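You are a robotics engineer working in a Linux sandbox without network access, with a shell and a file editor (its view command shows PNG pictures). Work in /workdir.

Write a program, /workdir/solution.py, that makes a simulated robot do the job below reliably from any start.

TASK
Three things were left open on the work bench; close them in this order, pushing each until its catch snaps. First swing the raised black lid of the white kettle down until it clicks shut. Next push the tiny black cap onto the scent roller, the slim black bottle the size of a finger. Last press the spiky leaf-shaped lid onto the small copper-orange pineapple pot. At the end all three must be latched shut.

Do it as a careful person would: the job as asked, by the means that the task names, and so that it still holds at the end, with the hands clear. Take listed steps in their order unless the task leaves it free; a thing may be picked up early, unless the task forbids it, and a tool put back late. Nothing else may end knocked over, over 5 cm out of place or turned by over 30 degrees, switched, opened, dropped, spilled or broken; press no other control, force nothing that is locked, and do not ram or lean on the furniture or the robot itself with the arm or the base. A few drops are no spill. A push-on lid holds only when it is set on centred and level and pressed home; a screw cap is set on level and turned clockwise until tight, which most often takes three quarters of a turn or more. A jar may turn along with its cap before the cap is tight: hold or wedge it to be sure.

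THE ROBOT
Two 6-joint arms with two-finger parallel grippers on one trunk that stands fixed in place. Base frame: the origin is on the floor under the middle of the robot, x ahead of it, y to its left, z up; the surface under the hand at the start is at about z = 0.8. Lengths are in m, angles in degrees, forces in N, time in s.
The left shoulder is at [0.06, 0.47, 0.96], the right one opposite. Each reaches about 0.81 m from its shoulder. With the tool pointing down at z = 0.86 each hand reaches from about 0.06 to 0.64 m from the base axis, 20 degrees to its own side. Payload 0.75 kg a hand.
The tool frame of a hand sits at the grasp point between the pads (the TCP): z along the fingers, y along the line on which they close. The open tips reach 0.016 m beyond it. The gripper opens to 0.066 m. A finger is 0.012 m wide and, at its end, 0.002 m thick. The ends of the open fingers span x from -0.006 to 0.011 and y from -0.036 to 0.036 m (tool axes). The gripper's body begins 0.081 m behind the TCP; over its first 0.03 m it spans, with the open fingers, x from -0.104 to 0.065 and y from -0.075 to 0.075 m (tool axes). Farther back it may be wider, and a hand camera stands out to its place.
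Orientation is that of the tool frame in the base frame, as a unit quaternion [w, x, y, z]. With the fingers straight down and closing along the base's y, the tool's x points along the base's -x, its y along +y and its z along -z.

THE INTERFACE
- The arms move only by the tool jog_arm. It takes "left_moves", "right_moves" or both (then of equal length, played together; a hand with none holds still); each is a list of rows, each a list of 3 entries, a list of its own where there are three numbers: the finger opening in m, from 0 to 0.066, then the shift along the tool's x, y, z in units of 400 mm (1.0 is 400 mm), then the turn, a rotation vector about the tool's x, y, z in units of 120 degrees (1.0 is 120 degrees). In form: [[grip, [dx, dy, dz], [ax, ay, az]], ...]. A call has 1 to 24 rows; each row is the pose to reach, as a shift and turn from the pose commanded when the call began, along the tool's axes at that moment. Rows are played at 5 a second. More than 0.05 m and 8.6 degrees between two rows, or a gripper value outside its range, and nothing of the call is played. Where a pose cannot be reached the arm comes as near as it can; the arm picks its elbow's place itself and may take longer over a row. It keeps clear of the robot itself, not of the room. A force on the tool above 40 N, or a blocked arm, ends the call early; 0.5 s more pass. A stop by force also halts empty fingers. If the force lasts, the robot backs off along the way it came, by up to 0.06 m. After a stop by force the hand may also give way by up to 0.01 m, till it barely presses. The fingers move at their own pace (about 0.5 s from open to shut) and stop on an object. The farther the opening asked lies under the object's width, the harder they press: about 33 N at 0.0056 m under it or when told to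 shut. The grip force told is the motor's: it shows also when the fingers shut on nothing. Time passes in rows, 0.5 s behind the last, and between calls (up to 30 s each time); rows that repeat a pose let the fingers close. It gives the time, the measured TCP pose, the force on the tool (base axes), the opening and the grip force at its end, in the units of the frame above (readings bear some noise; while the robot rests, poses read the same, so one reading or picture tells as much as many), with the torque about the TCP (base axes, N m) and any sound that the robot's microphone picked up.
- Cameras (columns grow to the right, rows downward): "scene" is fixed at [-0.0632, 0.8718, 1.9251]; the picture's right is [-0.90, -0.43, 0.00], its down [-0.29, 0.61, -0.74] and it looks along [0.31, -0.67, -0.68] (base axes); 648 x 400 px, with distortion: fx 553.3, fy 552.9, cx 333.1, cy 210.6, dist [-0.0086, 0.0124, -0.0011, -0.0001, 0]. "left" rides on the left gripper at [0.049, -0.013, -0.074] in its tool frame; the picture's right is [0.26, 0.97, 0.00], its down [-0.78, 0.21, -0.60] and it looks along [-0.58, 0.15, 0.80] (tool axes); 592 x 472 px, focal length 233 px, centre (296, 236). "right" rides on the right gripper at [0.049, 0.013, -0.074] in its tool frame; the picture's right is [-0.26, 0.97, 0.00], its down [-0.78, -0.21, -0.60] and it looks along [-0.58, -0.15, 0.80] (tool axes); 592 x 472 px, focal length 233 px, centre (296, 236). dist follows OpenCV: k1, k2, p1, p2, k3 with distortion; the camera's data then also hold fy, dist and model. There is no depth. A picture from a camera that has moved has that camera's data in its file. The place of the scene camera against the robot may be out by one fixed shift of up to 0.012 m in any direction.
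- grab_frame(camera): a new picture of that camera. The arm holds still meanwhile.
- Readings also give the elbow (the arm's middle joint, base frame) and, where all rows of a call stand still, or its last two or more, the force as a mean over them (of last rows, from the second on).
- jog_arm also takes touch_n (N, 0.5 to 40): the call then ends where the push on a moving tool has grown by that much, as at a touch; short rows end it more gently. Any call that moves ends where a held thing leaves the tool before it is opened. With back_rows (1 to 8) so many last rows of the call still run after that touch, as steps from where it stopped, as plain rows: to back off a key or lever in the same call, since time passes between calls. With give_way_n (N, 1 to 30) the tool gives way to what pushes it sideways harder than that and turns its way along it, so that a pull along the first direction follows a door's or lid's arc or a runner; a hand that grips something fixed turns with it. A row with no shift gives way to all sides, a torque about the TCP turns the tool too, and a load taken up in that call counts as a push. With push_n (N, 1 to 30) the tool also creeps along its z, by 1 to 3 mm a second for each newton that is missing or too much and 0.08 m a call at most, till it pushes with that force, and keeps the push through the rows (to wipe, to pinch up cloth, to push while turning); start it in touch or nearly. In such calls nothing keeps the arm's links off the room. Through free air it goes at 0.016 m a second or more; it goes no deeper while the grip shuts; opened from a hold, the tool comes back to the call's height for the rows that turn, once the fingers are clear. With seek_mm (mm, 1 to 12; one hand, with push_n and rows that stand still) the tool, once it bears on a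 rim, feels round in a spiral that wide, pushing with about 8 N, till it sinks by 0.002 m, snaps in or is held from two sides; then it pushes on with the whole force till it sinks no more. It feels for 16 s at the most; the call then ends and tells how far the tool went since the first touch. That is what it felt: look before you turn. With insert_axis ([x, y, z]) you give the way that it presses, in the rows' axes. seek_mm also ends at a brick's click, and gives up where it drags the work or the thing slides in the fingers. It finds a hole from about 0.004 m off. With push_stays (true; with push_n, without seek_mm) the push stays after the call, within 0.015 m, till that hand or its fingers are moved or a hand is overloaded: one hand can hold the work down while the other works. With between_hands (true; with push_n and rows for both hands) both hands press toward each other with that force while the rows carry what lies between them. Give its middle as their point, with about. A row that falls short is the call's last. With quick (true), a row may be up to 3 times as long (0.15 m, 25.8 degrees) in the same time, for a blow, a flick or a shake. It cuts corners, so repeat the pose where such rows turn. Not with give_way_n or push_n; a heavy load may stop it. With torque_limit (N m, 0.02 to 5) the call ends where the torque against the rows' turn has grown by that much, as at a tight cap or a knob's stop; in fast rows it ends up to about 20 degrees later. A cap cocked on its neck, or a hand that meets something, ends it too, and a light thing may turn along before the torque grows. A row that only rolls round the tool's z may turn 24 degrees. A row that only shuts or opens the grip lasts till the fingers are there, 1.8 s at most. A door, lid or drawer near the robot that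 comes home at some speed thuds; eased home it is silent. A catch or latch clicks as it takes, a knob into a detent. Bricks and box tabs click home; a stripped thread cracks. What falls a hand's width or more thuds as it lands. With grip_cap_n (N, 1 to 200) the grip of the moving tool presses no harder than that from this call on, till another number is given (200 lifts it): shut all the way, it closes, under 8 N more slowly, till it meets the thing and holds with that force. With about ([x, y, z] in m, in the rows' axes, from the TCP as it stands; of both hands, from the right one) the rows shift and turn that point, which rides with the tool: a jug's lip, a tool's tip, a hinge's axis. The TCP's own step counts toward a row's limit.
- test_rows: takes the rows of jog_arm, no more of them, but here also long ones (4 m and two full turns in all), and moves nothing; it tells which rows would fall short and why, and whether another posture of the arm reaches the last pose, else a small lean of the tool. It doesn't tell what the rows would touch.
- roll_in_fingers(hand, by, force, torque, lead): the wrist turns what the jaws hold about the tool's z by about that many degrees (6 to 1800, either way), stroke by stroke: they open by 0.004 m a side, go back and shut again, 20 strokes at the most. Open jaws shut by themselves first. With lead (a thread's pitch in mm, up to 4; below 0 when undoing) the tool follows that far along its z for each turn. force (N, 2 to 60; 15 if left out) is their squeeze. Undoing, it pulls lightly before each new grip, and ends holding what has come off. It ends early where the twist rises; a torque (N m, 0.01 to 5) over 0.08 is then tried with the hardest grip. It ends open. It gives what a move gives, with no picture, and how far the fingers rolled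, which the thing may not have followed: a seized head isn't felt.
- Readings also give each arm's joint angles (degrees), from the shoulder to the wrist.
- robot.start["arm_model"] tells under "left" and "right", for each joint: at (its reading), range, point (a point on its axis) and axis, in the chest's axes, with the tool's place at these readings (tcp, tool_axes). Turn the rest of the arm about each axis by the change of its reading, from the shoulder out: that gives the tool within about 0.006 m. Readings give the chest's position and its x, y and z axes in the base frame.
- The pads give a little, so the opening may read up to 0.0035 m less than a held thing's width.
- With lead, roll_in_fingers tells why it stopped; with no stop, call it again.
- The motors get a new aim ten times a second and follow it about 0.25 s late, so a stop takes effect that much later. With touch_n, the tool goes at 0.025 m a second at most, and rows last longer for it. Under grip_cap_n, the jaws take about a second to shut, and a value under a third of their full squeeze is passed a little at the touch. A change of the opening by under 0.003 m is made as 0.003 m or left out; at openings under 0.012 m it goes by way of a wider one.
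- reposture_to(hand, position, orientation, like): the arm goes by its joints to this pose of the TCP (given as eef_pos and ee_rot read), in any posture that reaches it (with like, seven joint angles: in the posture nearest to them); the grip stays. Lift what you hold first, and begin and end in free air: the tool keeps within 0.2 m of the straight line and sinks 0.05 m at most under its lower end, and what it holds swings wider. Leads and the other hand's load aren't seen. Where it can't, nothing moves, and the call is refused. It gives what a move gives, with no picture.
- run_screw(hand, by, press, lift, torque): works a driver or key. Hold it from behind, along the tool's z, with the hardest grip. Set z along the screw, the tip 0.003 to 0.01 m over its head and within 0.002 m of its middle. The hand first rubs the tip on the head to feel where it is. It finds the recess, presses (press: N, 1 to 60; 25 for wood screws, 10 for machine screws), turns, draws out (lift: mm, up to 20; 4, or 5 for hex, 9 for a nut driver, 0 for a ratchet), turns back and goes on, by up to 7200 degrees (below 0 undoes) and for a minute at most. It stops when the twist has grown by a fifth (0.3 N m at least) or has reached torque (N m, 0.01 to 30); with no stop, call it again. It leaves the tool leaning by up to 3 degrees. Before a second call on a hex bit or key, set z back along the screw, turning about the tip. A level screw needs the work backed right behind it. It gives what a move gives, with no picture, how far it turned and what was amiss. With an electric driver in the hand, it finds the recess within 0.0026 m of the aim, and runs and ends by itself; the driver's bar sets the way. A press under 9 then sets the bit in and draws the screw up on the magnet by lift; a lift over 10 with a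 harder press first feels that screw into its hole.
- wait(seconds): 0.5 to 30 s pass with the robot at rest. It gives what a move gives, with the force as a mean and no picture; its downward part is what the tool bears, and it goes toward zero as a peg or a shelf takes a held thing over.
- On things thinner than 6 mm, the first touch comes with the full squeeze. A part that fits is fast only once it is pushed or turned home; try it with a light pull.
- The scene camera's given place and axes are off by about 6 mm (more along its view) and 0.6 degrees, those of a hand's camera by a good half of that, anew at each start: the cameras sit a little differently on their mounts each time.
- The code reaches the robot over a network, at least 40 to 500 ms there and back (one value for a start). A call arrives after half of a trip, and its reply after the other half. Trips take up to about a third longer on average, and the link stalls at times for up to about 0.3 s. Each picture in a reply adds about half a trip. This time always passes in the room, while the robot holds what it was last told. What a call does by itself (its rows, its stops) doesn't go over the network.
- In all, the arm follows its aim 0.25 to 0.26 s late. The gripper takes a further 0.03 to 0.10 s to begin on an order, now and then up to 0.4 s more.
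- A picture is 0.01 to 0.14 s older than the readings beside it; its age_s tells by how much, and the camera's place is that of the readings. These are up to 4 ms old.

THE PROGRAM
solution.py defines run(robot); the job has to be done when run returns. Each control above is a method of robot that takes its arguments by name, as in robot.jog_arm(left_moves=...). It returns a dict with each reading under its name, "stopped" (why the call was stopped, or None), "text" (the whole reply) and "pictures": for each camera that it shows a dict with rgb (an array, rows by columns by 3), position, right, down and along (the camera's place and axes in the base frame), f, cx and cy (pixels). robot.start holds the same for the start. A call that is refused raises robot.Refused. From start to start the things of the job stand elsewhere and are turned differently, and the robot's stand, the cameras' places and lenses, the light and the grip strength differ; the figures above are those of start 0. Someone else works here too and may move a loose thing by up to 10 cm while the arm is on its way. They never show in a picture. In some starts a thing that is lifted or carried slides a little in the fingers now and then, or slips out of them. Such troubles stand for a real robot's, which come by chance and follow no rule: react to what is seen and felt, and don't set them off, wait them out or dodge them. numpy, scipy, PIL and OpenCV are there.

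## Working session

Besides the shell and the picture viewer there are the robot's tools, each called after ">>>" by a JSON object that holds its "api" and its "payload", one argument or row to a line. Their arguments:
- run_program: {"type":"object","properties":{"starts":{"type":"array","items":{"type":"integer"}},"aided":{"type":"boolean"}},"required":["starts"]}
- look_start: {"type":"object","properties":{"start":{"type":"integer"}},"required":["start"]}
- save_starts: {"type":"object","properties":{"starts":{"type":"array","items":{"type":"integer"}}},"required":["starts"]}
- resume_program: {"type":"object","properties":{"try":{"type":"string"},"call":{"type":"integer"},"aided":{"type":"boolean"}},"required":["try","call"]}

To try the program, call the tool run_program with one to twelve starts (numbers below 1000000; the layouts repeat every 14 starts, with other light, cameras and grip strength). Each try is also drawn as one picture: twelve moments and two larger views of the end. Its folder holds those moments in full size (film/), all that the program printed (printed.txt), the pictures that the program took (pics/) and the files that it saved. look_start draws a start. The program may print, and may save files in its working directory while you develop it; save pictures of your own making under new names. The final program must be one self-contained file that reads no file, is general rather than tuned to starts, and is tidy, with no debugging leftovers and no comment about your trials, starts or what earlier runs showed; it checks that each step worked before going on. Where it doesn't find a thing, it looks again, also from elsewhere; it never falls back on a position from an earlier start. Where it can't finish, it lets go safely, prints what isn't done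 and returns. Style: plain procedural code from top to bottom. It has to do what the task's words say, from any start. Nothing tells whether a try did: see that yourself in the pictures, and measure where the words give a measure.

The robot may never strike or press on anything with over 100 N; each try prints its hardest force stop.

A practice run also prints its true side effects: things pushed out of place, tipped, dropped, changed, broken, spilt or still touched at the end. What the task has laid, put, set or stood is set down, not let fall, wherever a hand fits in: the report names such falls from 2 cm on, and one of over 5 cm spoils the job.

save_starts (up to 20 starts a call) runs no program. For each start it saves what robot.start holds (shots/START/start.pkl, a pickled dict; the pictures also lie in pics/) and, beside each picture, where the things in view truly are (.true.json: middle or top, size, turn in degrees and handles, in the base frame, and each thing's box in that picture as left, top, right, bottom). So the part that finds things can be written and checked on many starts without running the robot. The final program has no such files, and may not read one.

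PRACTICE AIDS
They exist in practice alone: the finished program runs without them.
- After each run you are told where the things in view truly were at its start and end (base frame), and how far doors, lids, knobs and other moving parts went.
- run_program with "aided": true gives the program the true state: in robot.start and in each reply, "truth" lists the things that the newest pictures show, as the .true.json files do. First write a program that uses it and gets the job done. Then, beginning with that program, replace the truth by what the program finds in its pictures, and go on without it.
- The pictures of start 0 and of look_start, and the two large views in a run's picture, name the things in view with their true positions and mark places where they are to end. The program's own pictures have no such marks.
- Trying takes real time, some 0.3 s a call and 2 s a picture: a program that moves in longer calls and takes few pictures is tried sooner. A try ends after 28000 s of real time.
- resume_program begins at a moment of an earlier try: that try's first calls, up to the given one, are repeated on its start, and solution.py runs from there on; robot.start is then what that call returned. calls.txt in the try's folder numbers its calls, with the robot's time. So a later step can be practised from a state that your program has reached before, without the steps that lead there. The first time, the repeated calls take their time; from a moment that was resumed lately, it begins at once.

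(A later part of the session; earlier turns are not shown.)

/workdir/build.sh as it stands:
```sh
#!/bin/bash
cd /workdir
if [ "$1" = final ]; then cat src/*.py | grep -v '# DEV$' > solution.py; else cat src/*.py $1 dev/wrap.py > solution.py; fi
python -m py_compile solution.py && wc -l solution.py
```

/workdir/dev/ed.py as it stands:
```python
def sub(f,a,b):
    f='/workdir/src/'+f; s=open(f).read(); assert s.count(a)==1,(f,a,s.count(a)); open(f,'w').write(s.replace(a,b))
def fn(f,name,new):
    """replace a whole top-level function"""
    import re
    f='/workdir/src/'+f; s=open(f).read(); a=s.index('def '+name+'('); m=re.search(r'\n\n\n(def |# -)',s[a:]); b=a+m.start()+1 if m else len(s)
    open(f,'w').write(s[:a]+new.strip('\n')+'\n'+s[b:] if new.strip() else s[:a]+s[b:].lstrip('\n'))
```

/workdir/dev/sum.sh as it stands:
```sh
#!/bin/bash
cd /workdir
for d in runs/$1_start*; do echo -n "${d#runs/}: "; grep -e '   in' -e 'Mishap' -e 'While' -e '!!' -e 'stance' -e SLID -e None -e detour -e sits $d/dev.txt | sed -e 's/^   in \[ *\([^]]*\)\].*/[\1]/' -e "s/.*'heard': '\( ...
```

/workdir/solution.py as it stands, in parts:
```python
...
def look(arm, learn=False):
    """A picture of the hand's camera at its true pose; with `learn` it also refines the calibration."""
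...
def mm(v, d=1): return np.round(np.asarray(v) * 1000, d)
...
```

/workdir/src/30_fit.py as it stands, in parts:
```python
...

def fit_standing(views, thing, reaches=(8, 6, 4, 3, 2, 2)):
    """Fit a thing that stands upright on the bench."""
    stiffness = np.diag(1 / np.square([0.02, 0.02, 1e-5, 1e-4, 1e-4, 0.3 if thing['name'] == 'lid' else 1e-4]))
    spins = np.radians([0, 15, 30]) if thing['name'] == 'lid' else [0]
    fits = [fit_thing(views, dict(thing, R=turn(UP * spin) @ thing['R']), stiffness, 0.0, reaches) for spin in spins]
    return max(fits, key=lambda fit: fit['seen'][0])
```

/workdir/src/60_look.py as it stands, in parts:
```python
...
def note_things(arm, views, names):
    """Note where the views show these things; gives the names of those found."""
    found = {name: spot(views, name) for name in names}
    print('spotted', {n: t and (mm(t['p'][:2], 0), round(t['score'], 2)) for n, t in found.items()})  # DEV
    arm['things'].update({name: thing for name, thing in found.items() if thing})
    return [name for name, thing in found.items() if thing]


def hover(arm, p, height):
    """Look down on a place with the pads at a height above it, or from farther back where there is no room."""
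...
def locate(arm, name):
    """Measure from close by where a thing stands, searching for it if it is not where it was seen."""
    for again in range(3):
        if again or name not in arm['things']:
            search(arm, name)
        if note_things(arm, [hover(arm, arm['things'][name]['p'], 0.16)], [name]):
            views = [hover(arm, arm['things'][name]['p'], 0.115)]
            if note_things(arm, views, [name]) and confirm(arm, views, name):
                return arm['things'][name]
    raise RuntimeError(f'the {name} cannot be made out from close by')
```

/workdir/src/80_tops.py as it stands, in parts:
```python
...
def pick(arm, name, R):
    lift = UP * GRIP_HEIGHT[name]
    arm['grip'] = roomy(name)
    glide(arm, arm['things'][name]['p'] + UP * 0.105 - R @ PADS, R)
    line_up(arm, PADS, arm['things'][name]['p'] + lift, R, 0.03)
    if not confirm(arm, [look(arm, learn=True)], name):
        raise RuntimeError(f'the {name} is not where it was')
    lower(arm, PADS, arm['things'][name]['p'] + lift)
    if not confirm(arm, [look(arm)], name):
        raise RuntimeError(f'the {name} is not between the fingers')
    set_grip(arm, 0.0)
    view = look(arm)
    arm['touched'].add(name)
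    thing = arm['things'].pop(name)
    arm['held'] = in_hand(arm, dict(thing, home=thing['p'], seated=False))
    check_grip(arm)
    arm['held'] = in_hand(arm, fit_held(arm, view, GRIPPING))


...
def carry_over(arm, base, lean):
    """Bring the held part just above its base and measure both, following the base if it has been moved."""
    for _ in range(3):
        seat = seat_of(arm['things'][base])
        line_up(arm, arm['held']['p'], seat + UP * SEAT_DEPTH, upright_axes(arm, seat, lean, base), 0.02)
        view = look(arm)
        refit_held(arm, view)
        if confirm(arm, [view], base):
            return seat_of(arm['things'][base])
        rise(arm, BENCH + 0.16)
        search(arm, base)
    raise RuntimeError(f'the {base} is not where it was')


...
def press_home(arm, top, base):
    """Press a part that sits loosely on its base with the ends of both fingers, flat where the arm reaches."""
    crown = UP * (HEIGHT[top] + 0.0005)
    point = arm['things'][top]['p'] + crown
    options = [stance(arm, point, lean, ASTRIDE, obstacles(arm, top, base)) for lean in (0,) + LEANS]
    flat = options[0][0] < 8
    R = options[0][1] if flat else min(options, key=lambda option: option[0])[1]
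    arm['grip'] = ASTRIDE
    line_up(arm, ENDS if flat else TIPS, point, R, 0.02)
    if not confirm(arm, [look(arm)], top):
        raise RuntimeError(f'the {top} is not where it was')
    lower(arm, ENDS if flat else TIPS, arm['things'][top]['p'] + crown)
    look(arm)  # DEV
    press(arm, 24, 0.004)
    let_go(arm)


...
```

```bash
cd /workdir; dev/sum.sh 021
```

```text
021_start200: click stance 0.1 [0.3 -0. 6.5] [0.7 -0.2 4.6] [0.4 0.1 2.5] snap s[0.76] stance 0.0 [-0.2 -0.9 6.9] [0.3 -0.8 6.4] [0.8 -0.7 5.2] [-0.2 -0.6 3. ] snap s[0.88 0. ] 
021_start201: click stance 0.0 [-0.3 -0.7 5.7] [-0.3 -0.5 4.5] [-0.2 -0.4 2.9] snap s[0.75] SLID [ 0.5 0.3 -0.4] [-0.2 0.1 -0. ] stance 0.0 [-0.8 -0.1 5.6] [-0.2 0. 5. ] [-0.5 -0. 3.5] [-0.1 0.2 1.7] snap s[0.9 0. ] 
021_start202: click stance 0.0 [-0.8 0. 6.7] [-1.5 0.2 4.7] [-1.2 0.1 3.2] s[0.74] snap s[0.76] SLID [-0.1 -0.4 -0.3] [ 0.2 -0.2 -0. ] stance 0.0 [-0.4 -0.6 6.9] [0.8 -0.4 5.5] [0.7 -0.5 4.4] [0.9 -0.4 3.1] snap s[0.92 0.01] 
021_start203: click stance 0.0 [-1. -0.4 6.2] [-0.3 -0.6 5.5] [-0.4 -0.4 2.7] s[0.71] snap s[0.73] stance 0.0 [0.3 -0.6 6.6] [-0.1 0.3 5.2] [0.1 0.6 2. ] snap s[0.91 0. ] 
021_start204: click stance 0.0 [-0.2 0.3 7.1] [-0.1 0.5 5.1] [0.4 0.8 4.2] [-0.1 0.9 3.2] s[0.73] snap s[0.72] stance 0.0 stance 0.0 [0.2 0.3 7. ] [0.2 -0. 4.7] [0.9 1.2 3.9] [1. 1.1 2.6] snap s[0.92 0. ] 
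021_start205: click stance 1.8 [0.3 -0.3 6.4] [-0.1 0.1 4.2] [-0.6 0.1 2.9] s[0.8] snap s[0.8] SLID [ 0. 0.2 -0. ] [-0.1 0.1 0. ] stance 0.0 [-0.7 -0. 5.6] [0.1 0.2 5.2] [0.6 0.1 3.5] [-0. 0.3 1.5] snap s[0.89 0. ] 
021_start206: click stance 0.0 [-0.4 0.3 6.5] [-0. 0.5 5.8] [-0.7 0.5 2.5] s[0.76] snap s[0.76] SLID [-1.3 -0.3 0.8] [ 0.3 -1.4 0. ] stance 0.2 [-0.6 0.1 5.9] [-0.8 0.1 4.4] [-0.3 0.3 3.9] [-0.2 0.4 1.6] snap s[0.87 0.13] 
021_start207: click stance 0.0 [-0.7 -0.1 5.8] [-0.5 0.6 5.2] [-0.4 0.5 2.7] s[0.74] snap s[0.72] stance 0.0 [0.1 0.8 6.7] [0.7 0.6 4.1] [0.7 0.7 2.1] snap s[0.92 0. ] 
021_start208: click stance 0.1 [0.2 -0.2 6.9] [0.1 -0.2 5.4] [0.5 -0.4 3.5] [-0.2 -0.2 2. ] snap s[0.75] SLID [ 0.4 0.3 -0.7] [-0.2 -0. 0.1] stance 0.0 {'pot': None} stance 0.0 [-0.1 0.3 6.7] [0.4 0.3 5.1] [-0.2 0.1 3.1] snap s[0.9 0. ] 
021_start209: click stance 0.0 [-0.5 -0. 6.8] [0.1 0.1 4.9] [0.2 0.4 3.5] [-0.2 0.6 1.6] snap s[0.77] stance 0.5 [-0.1 0.1 5.9] [-0.3 -0.2 4.9] [-0.2 -0.1 3.5] [-0.1 -0. 1.2] snap s[0.84 0.16] 
021_start210: click stance 0.0 [0.1 -0.2 6.7] [0.5 -0.2 4.9] [-0.7 -0.2 3. ] snap s[0.75] SLID [-1.8 -0.4 0.7] [ 0.5 -2.5 0. ] stance 0.0 [-0.7 0. 6.5] [-0.7 -0.1 5.1] [-0.1 -0.1 3.6] [-0.4 -0.1 2.8] snap s[0.92 0. ] 
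021_start211: click stance 0.1 [-0.3 -0.1 5.8] [-0.3 -0.1 4.2] [0. -0.2 3. ] snap s[0.73] stance 0.0 [-0.1 -0.6 6.2] [0.2 0. 5.1] [-0.4 0.5 3.4] [0. 0.6 2.2] snap s[0.92 0. ] 
```

```bash
cd /workdir; mkdir -p keep; cp -r src keep/src21; ./build.sh final; cp solution.py keep/final21.py; for d in runs/021_start*; do awk '/plan/{exit} /kettle|push|lower|!!/' $d/dev.txt | sed -e "s/.*'heard': '\(.*\)'}/\1/" -e 's/ *push \([0-9.]*\) \[.* \([-0-9.]*\) *\].*/\1:\2/' -e 's/kettle \[.* \([-0-9.][-0-9.]*\) *\] \([-0-9.]*\).*/K\1(\2)/' -e 's/ *lower.*//' | tr '\n' ' '; echo; done; cat runs/021_start2*/dev.txt | grep "^  cap \[" | sed -e 's/.*\] \[//' -e 's/[] ].*//' | sort -n | head -14 | tr '\n' ' '; grep -H "^  cap \[" runs/0{15,16,17,19,20,21}_start*/dev.txt | grep '\[0.[3456][0-9]*\]'
```

```text
1206 solution.py
K81.5(-0.83) K81.9(-0.9) K4.8(-0.82)  3.0: 4.5: 6.0:-3.1 click 7.5:-5.5 K1.(-0.83) K-5.(-0.71) 
K81.5(-0.86) K82.6(-0.91) K3.4(-0.84)  3.0:-2.1 4.5:-2.6 6.0:-4.2 click 7.5:-5.7 K0.5(-0.84) K-9.2(-0.57) 
K81.7(-0.86) K82.2(-0.91) K4.8(-0.82)  3.0:-1.4 4.5:-3.2 click 6.0:-4.5 K1.4(-0.84) K-7.2(-0.54) 
K81.1(-0.84) K82.(-0.9) K4.2(-0.81)  3.0:-2.8 4.5:-4.6 6.0:-5.5 click 7.5:-7.7 K1.5(-0.84) K-5.9(-0.6) 
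K81.3(-0.82) K81.6(-0.79) K3.8(-0.84)  3.0:-2.3 click 4.5:-3.9 K1.2(-0.85) K-3.(-0.76) 
K83.(-0.86) K83.5(-0.9) K3.8(-0.82)  3.0:-1.8 4.5:-2.7 click 6.0:-4.3 K1.1(-0.84) K-2.(-0.7) 
K80.8(-0.86) K82.3(-0.91) K3.5(-0.83)  3.0: 4.5:-4.5 6.0:-4.9 click 7.5:-7.6 K0.4(-0.85) K-4.4(-0.69) 
K81.8(-0.86) K82.9(-0.91) K3.7(-0.83)  3.0:-2.1 4.5:-3.6 click 6.0:-4.7 K0.3(-0.84) K-10.7(-0.53) 
K82.1(-0.87) K82.1(-0.92) K4.6(-0.83)  3.0: 4.5:-1.9 click 6.0:-4.5 K0.7(-0.85) K-10.5(-0.53) 
K81.6(-0.88) K82.2(-0.9) K4.2(-0.84)  3.0:-1.9 4.5:-2.4 click 6.0: K0.6(-0.86) K-7.4(-0.7) 
K81.6(-0.86) K82.(-0.91) K5.(-0.82)  3.0:-1.3 click 4.5:-3.8 K1.1(-0.83) K-9.2(-0.54) 
K81.4(-0.85) K83.(-0.9) K3.2(-0.83)  3.0:-1.9 4.5:-2.4 click 6.0:-5.3 K0.(-0.85) K-9.3(-0.59) 
0.6 0.61 0.61 0.65 0.69 0.73 0.82 0.83 0.89 0.9 0.91 0.92 0.94 0.95 runs/017_start104/dev.txt:  cap [ 422.1 -169. ] moved [-1.  -0.6] [0.52]
runs/017_start104/dev.txt:  cap [ 422.2 -169.1] moved [ 0.1 -0.1] [0.46]
runs/017_start104/dev.txt:  cap [ 421.9 -169. ] moved [-1.1 -0.4] [0.52]
runs/017_start104/dev.txt:  cap [ 422. -169.] moved [ 0.2 -0. ] [0.51]
runs/017_start104/dev.txt:  cap [ 421.9 -168.6] moved [-0.2  0.4] [0.36]
runs/017_start104/dev.txt:  cap [ 421.8 -169. ] moved [-0.9 -0.5] [0.5]
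runs/017_start104/dev.txt:  cap [ 421.9 -169.2] moved [-1.  -0.6] [0.52]
runs/017_start104/dev.txt:  cap [ 421.9 -169.2] moved [0. 0.] [0.48]
runs/020_start104/dev.txt:  cap [ 416.9 -102.7] moved [-0.3  0.3] [0.67]
runs/020_start105/dev.txt:  cap [ 446.1 -281.3] moved [-0.5 -0.1] [0.58]
runs/020_start106/dev.txt:  cap [ 478.7 -194.7] moved [0.3 0.3] [0.63]
runs/020_start111/dev.txt:  cap [360.1 -93.9] moved [0.1 0.3] [0.66]
runs/021_start202/dev.txt:  cap [ 416.6 -103. ] moved [-0.   0.2] [0.69]
runs/021_start203/dev.txt:  cap [ 445.4 -281.7] moved [-0.4  0. ] [0.61]
runs/021_start204/dev.txt:  cap [ 480.3 -195.3] moved [-0.6  0.1] [0.61]
runs/021_start206/dev.txt:  cap [ 412.5 -152.8] moved [ 0.1 -0. ] [0.6]
runs/021_start207/dev.txt:  cap [ 345.8 -103. ] moved [0.  0.1] [0.65]
```

View /workdir/runs/021_start205/film.png

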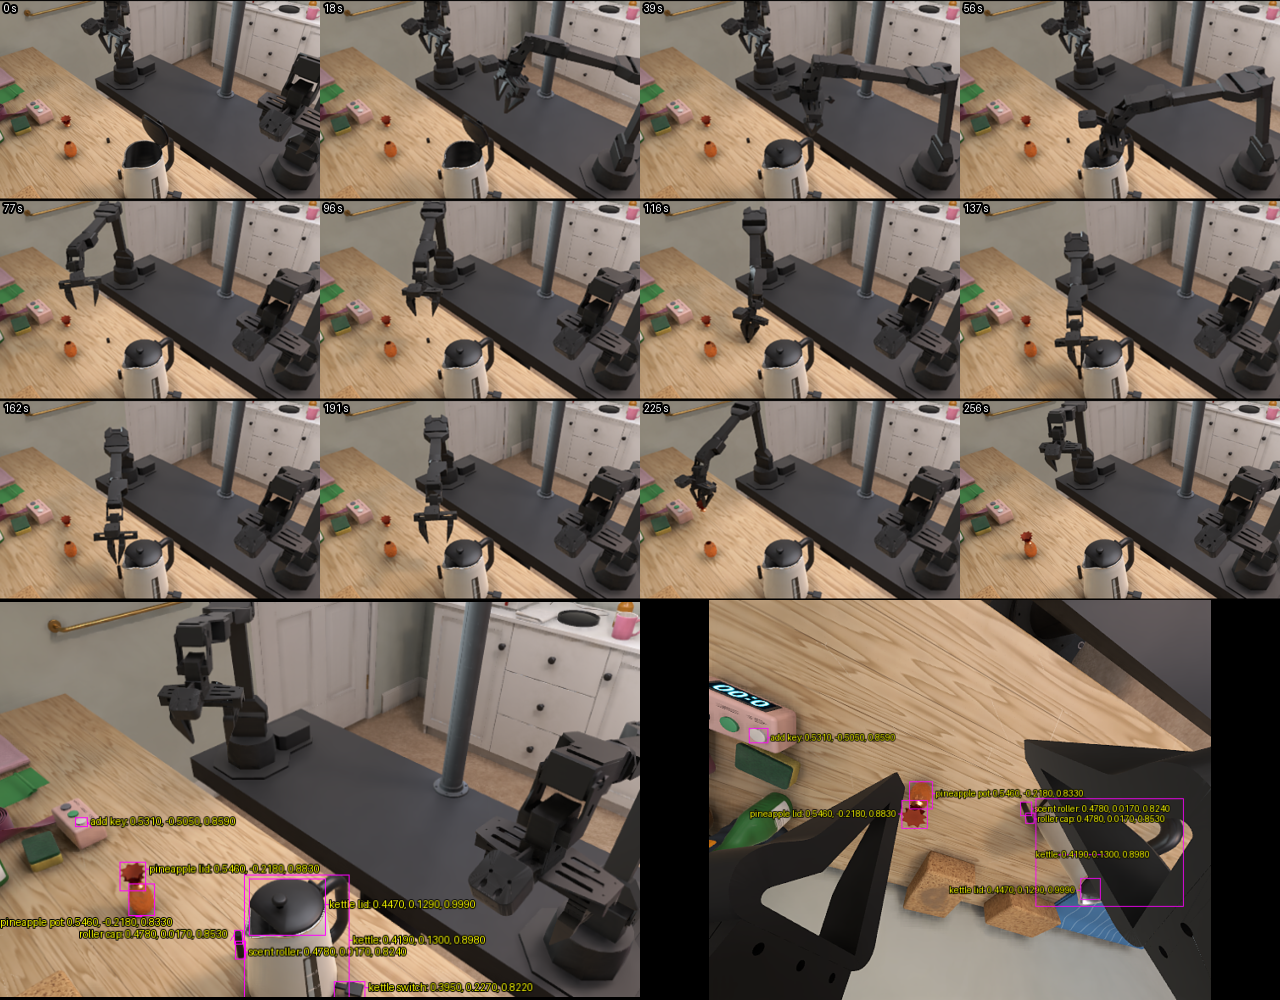

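```bash
cd /workdir/dev; cat > t1.py <<'E'
from ed import *
fn('60_look.py','confirm','''
def confirm(arm, view, name, needed=0.5):
    """Fit a thing near its noted place; True, and the place is noted anew, if enough of its outline shows there."""
    thing = fit_standing([view], arm['things'][name])
    print(' ', name, mm(thing['p'][:2]), 'moved', mm(thing['p'] - arm['things'][name]['p'])[:2], thing['seen'].round(2))  # DEV
    if thing['seen'][0] > needed:
        arm['things'][name] = thing
    return thing['seen'][0] > needed
''')
sub('60_look.py',"""            views = [hover(arm, arm['things'][name]['p'], 0.115)]
            if note_things(arm, views, [name]) and confirm(arm, views, name):""","""            view = hover(arm, arm['things'][name]['p'], 0.115)
            if note_things(arm, [view], [name]) and confirm(arm, view, name, 0.6):""")
sub('30_fit.py','def fit_standing(views, thing, reaches=(8, 6, 4, 3, 2, 2)):','def fit_standing(views, thing):')
sub('30_fit.py','stiffness, 0.0, reaches) for spin','stiffness, 0.0, (8, 6, 4, 3, 2, 2)) for spin')
sub('80_tops.py','confirm(arm, [look(arm, learn=True)], name)','confirm(arm, look(arm, learn=True), name)')
sub('80_tops.py','confirm(arm, [look(arm)], name)','confirm(arm, look(arm), name)')
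sub('80_tops.py','confirm(arm, [view], base)','confirm(arm, view, base)')
sub('80_tops.py','confirm(arm, [look(arm)], top)','confirm(arm, look(arm), top, 0.4)')
sub('80_tops.py','point, R, 0.02)\n    if not confirm','point, R, 0.025)\n    if not confirm')
E
python t1.py; cd ..; ./build.sh; cp solution.py /tmp/sol22.py
```

```text
1252 solution.py
```

>>> {"api": "run_program", "payload": {
  "starts": [1000,1001,1002,1003,1004,1005,1006,1007,1008,1009,1010,1011]
}}

```text
start 1000: the program ran to its end; ended at 182 s after 138 calls; force stops 0; side effects: none; picture: runs/022_start1000/film.png
truly, at the start (base frame, m): kettle lid middle [0.397, 0.129, 1.056], turned to 81.9 degrees (shut 0.0, open 82.0); scent roller middle [0.404, -0.094, 0.824], turned -80.0 degrees; pineapple pot middle [0.54, -0.266, 0.833], turned -36.0 degrees; roller cap middle [0.4, -0.17, 0.81], turned 0.0 degrees; pineapple lid middle [0.47, -0.39, 0.823], turned 0.0 degrees; kettle switch middle [0.395, 0.227, 0.822], turned to -0.0 degrees (shut 0.0, open 14.0)
truly, at the end (base frame, m): kettle lid middle [0.447, 0.129, 0.999], turned to -0.0 degrees (shut 0.0, open 82.0); scent roller middle [0.403, -0.094, 0.824], turned -80.0 degrees; pineapple pot middle [0.562, -0.206, 0.833], turned -38.0 degrees; roller cap middle [0.403, -0.094, 0.853], turned 6.0 degrees; pineapple lid middle [0.562, -0.206, 0.883], turned 16.0 degrees; kettle switch middle [0.395, 0.227, 0.822], turned to 0.0 degrees (shut 0.0, open 14.0); add key middle [0.531, -0.505, 0.859], slid to -0.0 (shut 0.0, open 0.002); kettle middle [0.419, 0.13, 0.898], turned -180.0 degrees; start key middle [0.531, -0.545, 0.859], slid to -0.0 (shut 0.0, open 0.002)
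truly, parts that move: kettle lid turns from 0 (shut) to 82 (open) degrees: 81.9 at the start, -0 to 81.9 on the way, -0 at the end; kettle switch turns from 0 (shut) to 14 (open) degrees: -0 at the start, -0 to -0 on the way, 0 at the end; add key slides from 0 (shut) to 2 (open) mm: -0 at the start, -0 to -0 on the way, -0 at the end; start key slides from 0 (shut) to 2 (open) mm: -0 at the start, -0 to -0 on the way, -0 at the end; middle bench drawer slides from 0 (shut) to 360 (open) mm: 0 at the start, 0 to 0 on the way, 0 at the end; mat spray trigger turns from 0 (shut) to 20 (open) degrees: -0 at the start, -0 to -0 on the way, -0 at the end; clear key slides from 0 (shut) to 2 (open) mm: -0 at the start, -0 to -0 on the way, -0 at the end
All three are latched shut.

start 1001: the program ran to its end; ended at 193 s after 139 calls; force stops 0; side effects: none; picture: runs/022_start1001/film.png
truly, at the start (base frame, m): kettle lid middle [0.397, 0.079, 1.056], turned to 81.9 degrees (shut 0.0, open 82.0); scent roller middle [0.447, -0.278, 0.824], turned -179.0 degrees; pineapple pot middle [0.513, -0.29, 0.833], turned -40.0 degrees; roller cap middle [0.4, -0.22, 0.81], turned 0.0 degrees; pineapple lid middle [0.47, -0.44, 0.823], turned 0.0 degrees
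truly, at the end (base frame, m): kettle lid middle [0.447, 0.079, 0.999], turned to -0.0 degrees (shut 0.0, open 82.0); scent roller middle [0.446, -0.276, 0.824], turned -178.0 degrees; pineapple pot middle [0.512, -0.29, 0.833], turned -40.0 degrees; roller cap middle [0.446, -0.276, 0.853], turned -10.0 degrees; pineapple lid middle [0.512, -0.29, 0.883], turned 17.0 degrees; kettle middle [0.419, 0.08, 0.898], turned -180.0 degrees; kettle switch middle [0.395, 0.177, 0.822], turned to 0.0 degrees (shut 0.0, open 14.0); add key middle [0.531, -0.555, 0.859], slid to -0.0 (shut 0.0, open 0.002)
truly, parts that move: kettle lid turns from 0 (shut) to 82 (open) degrees: 81.9 at the start, -0 to 81.9 on the way, -0 at the end; kettle switch turns from 0 (shut) to 14 (open) degrees: -0 at the start, -0 to -0 on the way, 0 at the end; add key slides from 0 (shut) to 2 (open) mm: -0 at the start, -0 to -0 on the way, -0 at the end; start key slides from 0 (shut) to 2 (open) mm: -0 at the start, -0 to -0 on the way, -0 at the end; mat spray trigger turns from 0 (shut) to 20 (open) degrees: -0 at the start, -0 to -0 on the way, -0 at the end; clear key slides from 0 (shut) to 2 (open) mm: -0 at the start, -0 to -0 on the way, -0 at the end
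All three are latched shut.

start 1002: the program ran to its end; ended at 189 s after 158 calls; force stops 0; side effects: none; picture: runs/022_start1002/film.png
truly, at the start (base frame, m): kettle lid middle [0.397, 0.079, 1.056], turned to 81.9 degrees (shut 0.0, open 82.0); scent roller middle [0.482, -0.183, 0.824], turned -174.0 degrees; pineapple pot middle [0.506, -0.337, 0.833], turned 94.0 degrees; roller cap middle [0.4, -0.22, 0.81], turned 0.0 degrees
truly, at the end (base frame, m): kettle lid middle [0.447, 0.079, 0.999], turned to -0.0 degrees (shut 0.0, open 82.0); scent roller middle [0.481, -0.183, 0.824], turned -174.0 degrees; pineapple pot middle [0.446, -0.318, 0.833], turned 94.0 degrees; pineapple lid middle [0.446, -0.318, 0.883], turned 18.0 degrees; roller cap middle [0.481, -0.183, 0.853], turned 3.0 degrees; kettle middle [0.419, 0.08, 0.898], turned -180.0 degrees; kettle switch middle [0.395, 0.177, 0.822], turned to 0.0 degrees (shut 0.0, open 14.0)
truly, parts that move: kettle lid turns from 0 (shut) to 82 (open) degrees: 81.9 at the start, -0 to 81.9 on the way, -0 at the end; kettle switch turns from 0 (shut) to 14 (open) degrees: -0 at the start, -0 to -0 on the way, 0 at the end; add key slides from 0 (shut) to 2 (open) mm: -0 at the start, -0 to -0 on the way, -0 at the end; start key slides from 0 (shut) to 2 (open) mm: -0 at the start, -0 to -0 on the way, -0 at the end; mat spray trigger turns from 0 (shut) to 20 (open) degrees: -0 at the start, -0 to -0 on the way, -0 at the end; clear key slides from 0 (shut) to 2 (open) mm: -0 at the start, -0 to -0 on the way, -0 at the end
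All three are latched shut.

start 1003: the program ran to its end; ended at 218 s after 179 calls; force stops 0; side effects: none; picture: runs/022_start1003/film.png
truly, at the start (base frame, m): kettle lid middle [0.397, 0.129, 1.056], turned to 81.9 degrees (shut 0.0, open 82.0); scent roller middle [0.48, 0.018, 0.824], turned 26.0 degrees; pineapple pot middle [0.547, -0.218, 0.833], turned 26.0 degrees; roller cap middle [0.4, -0.17, 0.81], turned 0.0 degrees; pineapple lid middle [0.47, -0.39, 0.823], turned 0.0 degrees; kettle switch middle [0.395, 0.227, 0.822], turned to -0.0 degrees (shut 0.0, open 14.0)
truly, at the end (base frame, m): kettle lid middle [0.447, 0.129, 0.999], turned to -0.0 degrees (shut 0.0, open 82.0); scent roller middle [0.478, 0.019, 0.824], turned 26.0 degrees; pineapple pot middle [0.546, -0.218, 0.833], turned 26.0 degrees; pineapple lid middle [0.546, -0.218, 0.883], turned 16.0 degrees; roller cap middle [0.478, 0.019, 0.853], turned 8.0 degrees; kettle switch middle [0.395, 0.227, 0.822], turned to 0.0 degrees (shut 0.0, open 14.0); add key middle [0.531, -0.505, 0.859], slid to -0.0 (shut 0.0, open 0.002); kettle middle [0.419, 0.13, 0.898], turned -180.0 degrees
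truly, parts that move: kettle lid turns from 0 (shut) to 82 (open) degrees: 81.9 at the start, -0 to 81.9 on the way, -0 at the end; kettle switch turns from 0 (shut) to 14 (open) degrees: -0 at the start, -0 to -0 on the way, 0 at the end; add key slides from 0 (shut) to 2 (open) mm: -0 at the start, -0 to -0 on the way, -0 at the end; start key slides from 0 (shut) to 2 (open) mm: -0 at the start, -0 to -0 on the way, -0 at the end; middle bench drawer slides from 0 (shut) to 360 (open) mm: 0 at the start, 0 to 0 on the way, 0 at the end; mat spray trigger turns from 0 (shut) to 20 (open) degrees: -0 at the start, -0 to -0 on the way, -0 at the end; clear key slides from 0 (shut) to 2 (open) mm: -0 at the start, -0 to -0 on the way, -0 at the end
All three are latched shut.

start 1004: the program ran to its end; ended at 221 s after 138 calls; force stops 0; side effects: none; picture: runs/022_start1004/film.png
truly, at the start (base frame, m): kettle lid middle [0.397, 0.129, 1.056], turned to 81.9 degrees (shut 0.0, open 82.0); scent roller middle [0.415, -0.143, 0.824], turned -92.0 degrees; pineapple pot middle [0.596, -0.206, 0.833], turned 1.0 degrees; roller cap middle [0.4, -0.17, 0.81], turned 0.0 degrees; pineapple lid middle [0.47, -0.39, 0.823], turned 0.0 degrees; kettle switch middle [0.395, 0.227, 0.822], turned to -0.0 degrees (shut 0.0, open 14.0)
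truly, at the end (base frame, m): kettle lid middle [0.447, 0.129, 0.999], turned to -0.0 degrees (shut 0.0, open 82.0); scent roller middle [0.414, -0.143, 0.824], turned -92.0 degrees; pineapple pot middle [0.596, -0.206, 0.833], turned 1.0 degrees; roller cap middle [0.414, -0.143, 0.853], turned -18.0 degrees; pineapple lid middle [0.596, -0.206, 0.883], turned 15.0 degrees; kettle switch middle [0.395, 0.227, 0.822], turned to 0.0 degrees (shut 0.0, open 14.0); add key middle [0.531, -0.505, 0.859], slid to -0.0 (shut 0.0, open 0.002); kettle middle [0.419, 0.13, 0.898], turned -180.0 degrees; start key middle [0.531, -0.545, 0.859], slid to -0.0 (shut 0.0, open 0.002)
truly, parts that move: kettle lid turns from 0 (shut) to 82 (open) degrees: 81.9 at the start, -0 to 81.9 on the way, -0 at the end; kettle switch turns from 0 (shut) to 14 (open) degrees: -0 at the start, -0 to -0 on the way, 0 at the end; add key slides from 0 (shut) to 2 (open) mm: -0 at the start, -0 to -0 on the way, -0 at the end; start key slides from 0 (shut) to 2 (open) mm: -0 at the start, -0 to -0 on the way, -0 at the end; mat spray trigger turns from 0 (shut) to 20 (open) degrees: -0 at the start, -0 to -0 on the way, -0 at the end; clear key slides from 0 (shut) to 2 (open) mm: -0 at the start, -0 to -0 on the way, -0 at the end
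All three are latched shut.

start 1005: the program ran to its end; ended at 179 s after 147 calls; force stops 0; side effects: none; picture: runs/022_start1005/film.png
truly, at the start (base frame, m): kettle lid middle [0.397, 0.129, 1.056], turned to 81.9 degrees (shut 0.0, open 82.0); scent roller middle [0.342, -0.105, 0.824], turned -5.0 degrees; pineapple pot middle [0.479, -0.234, 0.833], turned 75.0 degrees; roller cap middle [0.4, -0.17, 0.81], turned 0.0 degrees; kettle switch middle [0.395, 0.227, 0.822], turned to -0.0 degrees (shut 0.0, open 14.0); pineapple lid middle [0.47, -0.39, 0.823], turned 0.0 degrees
truly, at the end (base frame, m): kettle lid middle [0.447, 0.129, 0.999], turned to -0.0 degrees (shut 0.0, open 82.0); scent roller middle [0.342, -0.105, 0.824], turned -5.0 degrees; pineapple pot middle [0.478, -0.234, 0.833], turned 75.0 degrees; pineapple lid middle [0.478, -0.234, 0.883], turned 18.0 degrees; roller cap middle [0.342, -0.105, 0.853], turned 10.0 degrees; kettle switch middle [0.395, 0.227, 0.822], turned to 0.0 degrees (shut 0.0, open 14.0); add key middle [0.531, -0.505, 0.859], slid to -0.0 (shut 0.0, open 0.002); kettle middle [0.419, 0.13, 0.898], turned 180.0 degrees; start key middle [0.531, -0.545, 0.859], slid to -0.0 (shut 0.0, open 0.002)
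truly, parts that move: kettle lid turns from 0 (shut) to 82 (open) degrees: 81.9 at the start, 0 to 81.9 on the way, -0 at the end; kettle switch turns from 0 (shut) to 14 (open) degrees: -0 at the start, -0 to -0 on the way, 0 at the end; add key slides from 0 (shut) to 2 (open) mm: -0 at the start, -0 to -0 on the way, -0 at the end; start key slides from 0 (shut) to 2 (open) mm: -0 at the start, -0 to -0 on the way, -0 at the end; mat spray trigger turns from 0 (shut) to 20 (open) degrees: -0 at the start, -0 to -0 on the way, -0 at the end; clear key slides from 0 (shut) to 2 (open) mm: -0 at the start, -0 to -0 on the way, -0 at the end
All three are latched shut.

start 1006: the program ran to its end; ended at 285 s after 185 calls; force stops 0; side effects: none; picture: runs/022_start1006/film.png
truly, at the start (base frame, m): kettle lid middle [0.397, 0.129, 1.056], turned to 81.9 degrees (shut 0.0, open 82.0); scent roller middle [0.367, -0.145, 0.824], turned -144.0 degrees; pineapple pot middle [0.616, -0.361, 0.833], turned -178.0 degrees; roller cap middle [0.4, -0.17, 0.81], turned 0.0 degrees; kettle switch middle [0.395, 0.227, 0.822], turned to -0.0 degrees (shut 0.0, open 14.0); pineapple lid middle [0.47, -0.39, 0.823], turned 0.0 degrees
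truly, at the end (base frame, m): kettle lid middle [0.447, 0.129, 0.999], turned to -0.0 degrees (shut 0.0, open 82.0); scent roller middle [0.368, -0.143, 0.824], turned -145.0 degrees; pineapple pot middle [0.544, -0.321, 0.833], turned -179.0 degrees; roller cap middle [0.368, -0.143, 0.853], turned -63.0 degrees; pineapple lid middle [0.544, -0.321, 0.883], turned 6.0 degrees; kettle switch middle [0.395, 0.227, 0.822], turned to 0.0 degrees (shut 0.0, open 14.0); add key middle [0.531, -0.505, 0.859], slid to -0.0 (shut 0.0, open 0.002); kettle middle [0.419, 0.13, 0.898], turned -180.0 degrees; start key middle [0.531, -0.545, 0.859], slid to -0.0 (shut 0.0, open 0.002)
truly, parts that move: kettle lid turns from 0 (shut) to 82 (open) degrees: 81.9 at the start, -0 to 81.9 on the way, -0 at the end; kettle switch turns from 0 (shut) to 14 (open) degrees: -0 at the start, -0 to -0 on the way, 0 at the end; add key slides from 0 (shut) to 2 (open) mm: -0 at the start, -0 to -0 on the way, -0 at the end; start key slides from 0 (shut) to 2 (open) mm: -0 at the start, -0 to -0 on the way, -0 at the end; clear key slides from 0 (shut) to 2 (open) mm: -0 at the start, -0 to -0 on the way, -0 at the end; mat spray trigger turns from 0 (shut) to 20 (open) degrees: -0 at the start, -0 to -0 on the way, -0 at the end
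All three are latched shut.

start 1007: the program ran to its end; ended at 238 s after 140 calls; force stops 0; side effects: none; picture: runs/022_start1007/film.png
truly, at the start (base frame, m): kettle lid middle [0.397, 0.129, 1.056], turned to 81.9 degrees (shut 0.0, open 82.0); scent roller middle [0.372, -0.107, 0.824], turned 99.0 degrees; pineapple pot middle [0.604, -0.221, 0.833], turned 109.0 degrees; roller cap middle [0.4, -0.17, 0.81], turned 0.0 degrees; kettle switch middle [0.395, 0.227, 0.822], turned to -0.0 degrees (shut 0.0, open 14.0); pineapple lid middle [0.47, -0.39, 0.823], turned 0.0 degrees
truly, at the end (base frame, m): kettle lid middle [0.447, 0.129, 0.999], turned to -0.0 degrees (shut 0.0, open 82.0); scent roller middle [0.372, -0.108, 0.824], turned 100.0 degrees; pineapple pot middle [0.604, -0.222, 0.833], turned 109.0 degrees; roller cap middle [0.372, -0.108, 0.853], turned 8.0 degrees; pineapple lid middle [0.604, -0.222, 0.883], turned 12.0 degrees; add key middle [0.531, -0.505, 0.859], slid to -0.0 (shut 0.0, open 0.002); kettle switch middle [0.394, 0.227, 0.822], turned to 0.0 degrees (shut 0.0, open 14.0); start key middle [0.531, -0.545, 0.859], slid to -0.0 (shut 0.0, open 0.002); kettle middle [0.419, 0.13, 0.898], turned -180.0 degrees; hold timer middle [0.525, -0.545, 0.829], turned -90.0 degrees
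truly, parts that move: kettle lid turns from 0 (shut) to 82 (open) degrees: 81.9 at the start, -0 to 81.9 on the way, -0 at the end; kettle switch turns from 0 (shut) to 14 (open) degrees: -0 at the start, -0 to -0 on the way, 0 at the end; add key slides from 0 (shut) to 2 (open) mm: -0 at the start, -0 to -0 on the way, -0 at the end; middle bench drawer slides from 0 (shut) to 360 (open) mm: 0 at the start, 0 to 0 on the way, 0 at the end; start key slides from 0 (shut) to 2 (open) mm: -0 at the start, -0 to -0 on the way, -0 at the end; mat spray trigger turns from 0 (shut) to 20 (open) degrees: -0 at the start, -0 to -0 on the way, -0 at the end; clear key slides from 0 (shut) to 2 (open) mm: -0 at the start, -0 to -0 on the way, -0 at the end
All three are latched shut.

start 1008: the program ran to its end; ended at 224 s after 180 calls; force stops 0; side effects: none; picture: runs/022_start1008/film.png
truly, at the start (base frame, m): kettle lid middle [0.397, 0.129, 1.056], turned to 81.9 degrees (shut 0.0, open 82.0); scent roller middle [0.463, -0.134, 0.824], turned -42.0 degrees; pineapple pot middle [0.556, -0.197, 0.833], turned 177.0 degrees; roller cap middle [0.4, -0.17, 0.81], turned 0.0 degrees; pineapple lid middle [0.47, -0.39, 0.823], turned 0.0 degrees; kettle switch middle [0.395, 0.227, 0.822], turned to -0.0 degrees (shut 0.0, open 14.0)
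truly, at the end (base frame, m): kettle lid middle [0.447, 0.129, 0.999], turned to -0.0 degrees (shut 0.0, open 82.0); scent roller middle [0.462, -0.135, 0.824], turned -41.0 degrees; pineapple pot middle [0.496, -0.127, 0.833], turned 177.0 degrees; pineapple lid middle [0.496, -0.127, 0.883], turned 26.0 degrees; roller cap middle [0.462, -0.135, 0.853], turned -1.0 degrees; kettle switch middle [0.395, 0.227, 0.822], turned to 0.0 degrees (shut 0.0, open 14.0); add key middle [0.531, -0.505, 0.859], slid to -0.0 (shut 0.0, open 0.002); kettle middle [0.419, 0.13, 0.898], turned -180.0 degrees; start key middle [0.531, -0.545, 0.859], slid to -0.0 (shut 0.0, open 0.002)
truly, parts that move: kettle lid turns from 0 (shut) to 82 (open) degrees: 81.9 at the start, -0 to 81.9 on the way, -0 at the end; kettle switch turns from 0 (shut) to 14 (open) degrees: -0 at the start, -0 to -0 on the way, 0 at the end; add key slides from 0 (shut) to 2 (open) mm: -0 at the start, -0 to -0 on the way, -0 at the end; start key slides from 0 (shut) to 2 (open) mm: -0 at the start, -0 to -0 on the way, -0 at the end; clear key slides from 0 (shut) to 2 (open) mm: -0 at the start, -0 to -0 on the way, -0 at the end; mat spray trigger turns from 0 (shut) to 20 (open) degrees: -0 at the start, -0 to -0 on the way, -0 at the end
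All three are latched shut.

start 1009: the program ran to its end; ended at 239 s after 157 calls; force stops 0; side effects: none; picture: runs/022_start1009/film.png
truly, at the start (base frame, m): kettle lid middle [0.397, 0.129, 1.056], turned to 81.9 degrees (shut 0.0, open 82.0); scent roller middle [0.431, -0.202, 0.824], turned 56.0 degrees; pineapple pot middle [0.595, -0.339, 0.833], turned -110.0 degrees; pineapple lid middle [0.47, -0.39, 0.823], turned 0.0 degrees; roller cap middle [0.4, -0.17, 0.81], turned 0.0 degrees; kettle switch middle [0.395, 0.227, 0.822], turned to -0.0 degrees (shut 0.0, open 14.0)
truly, at the end (base frame, m): kettle lid middle [0.447, 0.129, 0.999], turned to -0.0 degrees (shut 0.0, open 82.0); scent roller middle [0.43, -0.202, 0.824], turned 56.0 degrees; pineapple pot middle [0.595, -0.339, 0.833], turned -110.0 degrees; roller cap middle [0.43, -0.202, 0.853], turned 44.0 degrees; pineapple lid middle [0.595, -0.339, 0.883], turned 2.0 degrees; kettle switch middle [0.395, 0.227, 0.822], turned to 0.0 degrees (shut 0.0, open 14.0); add key middle [0.531, -0.505, 0.859], slid to -0.0 (shut 0.0, open 0.002); kettle middle [0.419, 0.13, 0.898], turned -180.0 degrees; start key middle [0.531, -0.545, 0.859], slid to -0.0 (shut 0.0, open 0.002)
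truly, parts that move: kettle lid turns from 0 (shut) to 82 (open) degrees: 81.9 at the start, -0 to 81.9 on the way, -0 at the end; kettle switch turns from 0 (shut) to 14 (open) degrees: -0 at the start, -0 to -0 on the way, 0 at the end; add key slides from 0 (shut) to 2 (open) mm: -0 at the start, -0 to -0 on the way, -0 at the end; start key slides from 0 (shut) to 2 (open) mm: -0 at the start, -0 to -0 on the way, -0 at the end; mat spray trigger turns from 0 (shut) to 20 (open) degrees: -0 at the start, -0 to -0 on the way, -0 at the end; clear key slides from 0 (shut) to 2 (open) mm: -0 at the start, -0 to -0 on the way, -0 at the end
All three are latched shut.

start 1010: the program ran to its end; ended at 224 s after 138 calls; force stops 0; side effects: none; picture: runs/022_start1010/film.png
truly, at the start (base frame, m): kettle lid middle [0.397, 0.129, 1.056], turned to 81.9 degrees (shut 0.0, open 82.0); scent roller middle [0.341, -0.113, 0.824], turned 92.0 degrees; pineapple pot middle [0.564, -0.354, 0.833], turned 173.0 degrees; roller cap middle [0.4, -0.17, 0.81], turned 0.0 degrees; pineapple lid middle [0.47, -0.39, 0.823], turned 0.0 degrees; kettle switch middle [0.395, 0.227, 0.822], turned to -0.0 degrees (shut 0.0, open 14.0)
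truly, at the end (base frame, m): kettle lid middle [0.447, 0.129, 0.999], turned to -0.0 degrees (shut 0.0, open 82.0); scent roller middle [0.341, -0.112, 0.824], turned 92.0 degrees; pineapple pot middle [0.564, -0.354, 0.833], turned 173.0 degrees; roller cap middle [0.341, -0.112, 0.853], turned 7.0 degrees; pineapple lid middle [0.564, -0.354, 0.883], turned 1.0 degrees; kettle switch middle [0.395, 0.227, 0.822], turned to 0.0 degrees (shut 0.0, open 14.0); add key middle [0.531, -0.505, 0.859], slid to -0.0 (shut 0.0, open 0.002); kettle middle [0.419, 0.13, 0.898], turned -180.0 degrees; start key middle [0.531, -0.545, 0.859], slid to -0.0 (shut 0.0, open 0.002)
truly, parts that move: kettle lid turns from 0 (shut) to 82 (open) degrees: 81.9 at the start, -0 to 81.9 on the way, -0 at the end; kettle switch turns from 0 (shut) to 14 (open) degrees: -0 at the start, -0 to -0 on the way, 0 at the end; add key slides from 0 (shut) to 2 (open) mm: -0 at the start, -0 to -0 on the way, -0 at the end; start key slides from 0 (shut) to 2 (open) mm: -0 at the start, -0 to -0 on the way, -0 at the end; middle bench drawer slides from 0 (shut) to 360 (open) mm: 0 at the start, 0 to 0 on the way, 0 at the end; mat spray trigger turns from 0 (shut) to 20 (open) degrees: -0 at the start, -0 to -0 on the way, -0 at the end; clear key slides from 0 (shut) to 2 (open) mm: -0 at the start, -0 to -0 on the way, -0 at the end
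All three are latched shut.

start 1011: the program ran to its end; ended at 215 s after 140 calls; force stops 0; side effects: none; picture: runs/022_start1011/film.png
truly, at the start (base frame, m): kettle lid middle [0.397, 0.129, 1.056], turned to 81.9 degrees (shut 0.0, open 82.0); scent roller middle [0.457, -0.239, 0.824], turned 79.0 degrees; pineapple pot middle [0.565, -0.34, 0.833], turned 0.0 degrees; roller cap middle [0.4, -0.17, 0.81], turned 0.0 degrees; pineapple lid middle [0.47, -0.39, 0.823], turned 0.0 degrees; kettle switch middle [0.395, 0.227, 0.822], turned to -0.0 degrees (shut 0.0, open 14.0)
truly, at the end (base frame, m): kettle lid middle [0.447, 0.129, 0.999], turned to -0.0 degrees (shut 0.0, open 82.0); scent roller middle [0.457, -0.239, 0.824], turned 79.0 degrees; pineapple pot middle [0.564, -0.34, 0.833], turned 0.0 degrees; roller cap middle [0.457, -0.239, 0.853], turned -12.0 degrees; pineapple lid middle [0.564, -0.34, 0.883], turned 3.0 degrees; kettle switch middle [0.395, 0.227, 0.822], turned to 0.0 degrees (shut 0.0, open 14.0); add key middle [0.531, -0.505, 0.859], slid to -0.0 (shut 0.0, open 0.002); kettle middle [0.419, 0.13, 0.898], turned -180.0 degrees; start key middle [0.531, -0.545, 0.859], slid to -0.0 (shut 0.0, open 0.002)
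truly, parts that move: kettle lid turns from 0 (shut) to 82 (open) degrees: 81.9 at the start, -0 to 81.9 on the way, -0 at the end; kettle switch turns from 0 (shut) to 14 (open) degrees: -0 at the start, -0 to -0 on the way, 0 at the end; add key slides from 0 (shut) to 2 (open) mm: -0 at the start, -0 to -0 on the way, -0 at the end; start key slides from 0 (shut) to 2 (open) mm: -0 at the start, -0 to -0 on the way, -0 at the end; mat spray trigger turns from 0 (shut) to 20 (open) degrees: -0 at the start, -0 to -0 on the way, -0 at the end; clear key slides from 0 (shut) to 2 (open) mm: -0 at the start, -0 to -0 on the way, -0 at the end
All three are latched shut.
```

```bash
cd /workdir; cat > dev/s2.sh <<'E'
#!/bin/bash
cd /workdir
for d in runs/$1_start*; do echo -n "${d#runs/*start}: "; grep -e '   in' -e 'Mishap' -e 'While' -e '!!' -e 'stance' -e SLID -e None -e detour -e sits $d/dev.txt | sed -e 's/^   in .*/i/' -e "s/.*'heard': '\(.*\)'}/\1/" -e 's/.*SLID.*change \(\[[^]]*\]\).*tilt.*/SLID\1/' -e 's/spotted//' -e 's/stance /c/' -e 's/sits.*\] \[\([0-9.]*\).*/s\1/' | awk '{printf "%s ", $0} END{print ""}' | sed -e 's/  */ /g' -e 's/SLID\[\( *-\?[01]\.[0-9]* *\)\{3\}\] //g' -e 's/i i/ii/g'; done
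E
chmod +x dev/s2.sh; dev/s2.sh 022
```

```text
1000: click c0.0 ii i snap s0.74 c0.0 ii ii snap s0.92 
1001: click c0.0 ii ii snap s0.72 c0.0 ii i snap s0.91 
1002: click c0.0 ii i snap s0.74 {'pot': None} {'pot': None} c0.0 ii ii snap s0.91 
1003: click c3.5 ii ii i c3.1 ii ii s0.79 snap s0.79 c0.0 ii ii snap s0.92 
1004: click c0.0 ii i snap s0.74 c0.2 ii ii snap s0.88 
1005: click c0.0 c0.0 ii ii snap s0.74 c0.0 ii ii snap s0.9 
1006: click c0.1 ii ii s0.73 snap s0.74 c0.0 {'pot': None} c0.0 ii i snap s0.9 
1007: click c0.0 ii i snap s0.75 c0.6 ii ii snap s0.9 
1008: click c0.0 ii i s0.71 snap s0.72 SLID[-2.2 -0.2 0.2] c0.0 {'pot': None} c0.0 ii ii snap s0.91 
1009: click c0.1 ii i s0.75 snap s0.73 c0.0 ii i snap s0.91 
1010: click c0.0 ii i snap s0.74 c0.0 ii i snap s0.9 
1011: click c0.0 ii ii snap s0.75 c0.0 ii ii snap s0.91 
```

```bash
cd /workdir; for s in 1000 1002 1008; do echo "== $s"; grep -e spotted -e '^  pot' -e plan runs/022_start$s/dev.txt | cut -c1-210 | sed -e 's/array//g' -e 's/  */ /g'; done; grep -e lower -e '   in' -e held -e '^  roller' runs/022_start1003/dev.txt | head -22 | cut -c1-150
```

```text
== 1000
spotted {'cap': (([ 413., -180.]), 0.88), 'roller': (([ 419., -103.]), 0.87), 'lid': (([ 479., -401.]), 0.86), 'pot': (([ 551., -278.]), 0.94)}
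spotted {'roller': (([ 419., -103.]), 0.78)}
spotted {'roller': (([ 419., -103.]), 0.87)}
spotted {'cap': (([ 413., -179.]), 0.85)}
spotted {'cap': (([ 413., -180.]), 0.87)}
plan [(10, 0.7), (14, 0.2), (18, 0.0), (22, 0.2), (26, 1.1), (30, 3.4), (35, 7.7), (40, 12.6)]
spotted {'pot': (([ 551., -278.]), 0.89)}
spotted {'pot': (([ 573., -222.]), 0.88)}
 pot [ 574.2 -221.6] moved [0.7 0.8] [1. 0.71]
spotted {'lid': (([ 478., -401.]), 0.81)}
spotted {'lid': (([ 478., -401.]), 0.8)}
plan [(10, 3.1), (14, 0.7), (18, 0.0), (22, 0.2), (26, 1.0), (30, 3.2), (35, 7.0), (40, 9.6)]
 pot [ 575.1 -218.2] moved [0.9 3.5] [0.79 0.74]
== 1002
spotted {'cap': (([ 397., -231.]), 0.87), 'roller': (([ 479., -196.]), 0.85), 'lid': (([ 462., -453.]), 0.85), 'pot': (([ 500., -350.]), 0.95)}
spotted {'roller': (([ 481., -195.]), 0.67)}
spotted {'roller': (([ 481., -195.]), 0.75)}
spotted {'cap': (([ 397., -231.]), 0.85)}
spotted {'cap': (([ 397., -231.]), 0.87)}
plan [(10, 0.7), (14, 0.2), (18, 0.0), (22, 0.4), (26, 1.9), (30, 4.6), (35, 8.2), (40, 13.2)]
spotted {'pot': (([ 500., -350.]), 0.89)}
spotted {'pot': None}
spotted {'pot': None}
spotted {'pot': (([ 441., -330.]), 0.91)}
spotted {'pot': (([ 441., -329.]), 0.89)}
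spotted {'pot': (([ 441., -329.]), 0.89)}
 pot [ 441.4 -329. ] moved [0.1 0. ] [1. 0.81]
spotted {'lid': (([ 461., -452.]), 0.81)}
spotted {'lid': (([ 462., -452.]), 0.8)}
plan [(10, 0.7), (14, 0.2), (18, 0.0), (22, 0.2), (26, 1.2), (30, 3.7), (35, 8.0), (40, 13.6)]
 pot [ 441.4 -328.2] moved [0.1 0.8] [0.9 0.74]
== 1008
spotted {'cap': (([ 398., -168.]), 0.93), 'roller': (([ 460., -132.]), 0.95), 'lid': (([ 469., -387.]), 0.86), 'pot': (([ 553., -194.]), 0.93)}
spotted {'roller': (([ 461., -131.]), 0.83)}
spotted {'roller': (([ 461., -131.]), 0.9)}
spotted {'cap': (([ 398., -167.]), 0.86)}
spotted {'cap': (([ 398., -167.]), 0.85)}
plan [(10, 0.7), (14, 0.2), (18, 0.0), (22, 0.2), (26, 1.1), (30, 3.6), (35, 7.5), (40, 12.3)]
spotted {'pot': (([ 554., -194.]), 0.89)}
spotted {'pot': (([ 554., -194.]), 0.89)}
 pot [ 553.6 -193.6] moved [-0.2 0. ] [1. 0.81]
spotted {'lid': (([ 468., -387.]), 0.8)}
spotted {'lid': (([ 468., -387.]), 0.8)}
plan [(10, 2.2), (14, 0.4), (18, 0.0), (22, 0.2), (26, 1.1), (30, 3.3), (35, 7.1), (40, 9.8)]
 pot [ 549.5 -188.2] moved [-4. 5.5] [0. 0.05]
spotted {'pot': None}
spotted {'pot': (([ 493., -125.]), 0.88)}
 pot [ 493.1 -124.1] moved [-0.3 1.1] [0.79 0.71]
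   lower 5 [ 0.1 -0.1 -0.8] [ 5.  -3.8 10.3]
  roller [499.9   1.2] moved [0.1 0.2] [0.89]
   lower 5 [-0.1  0.2  0.1] [3.2 1.8 6. ]
   held  [ 6.5 -1.  22.9] change [ 0.1  0.  -0.4] [-0.   0.4 -0. ] tilt 2.7 [0.72] [0.72] w 0.0128
   held  [ 6.6 -0.9 22.7] change [ 0.1  0.  -0.2] [-0.   0.2 -0. ] tilt 0.4 [0.72] [0.74] w 0.0128
  roller [497.6   0.3] moved [-2.3 -0.8] [0.86]
   lower 5 [-0.1  0.8  0.6] [3.4 2.7 5.6]
   in [-0.3  0.6  7.1] [3.4 2.7 5.6]
   in [-0.7  0.8  5.5] [4.1 3.8 5.6]
   in [-0.4  0.8  5.4] [-4.3 -5.9  5.1]
   in [0.5 0.9 5.5] [-2.1 -3.1  6.6]
   in [1.4 0.7 5.5] [1.2 0.9 7.8]
   held  [ 6.9 -0.9 22.6] change [ 0.3 -0.  -0.1] [ 0.   0.3 -0. ] tilt 0.7 [0.73] [0.74] w 0.0128
  roller [497.8   0.3] moved [ 0.2 -0. ] [0.89]
   lower 8 [0.2 0.  0.4] [4.4 4.1 5. ]
   in [ 0.  -0.2  6.9] [4.4 4.1 5. ]
   in [0.6 0.  6. ] [3.  4.2 5.1]
   in [-0.   0.1  4.2] [2.9 3.4 5.2]
   in [0.1 0.2 2.5] [1.6 0.  5.5]
   lower 5 [-0.4  0.1 -0.1] [1.4 0.7 5.4]
   lower 5 [0.1 0.4 0.3] [2.6 0.6 7.5]
   held  [12.  -0.6 42.2] change [-0.2  0.  -0.1] [-0.  -0.2 -0.1] tilt 2.1 [0.8 0.4] [0.81 0.43] w 0.0391
```

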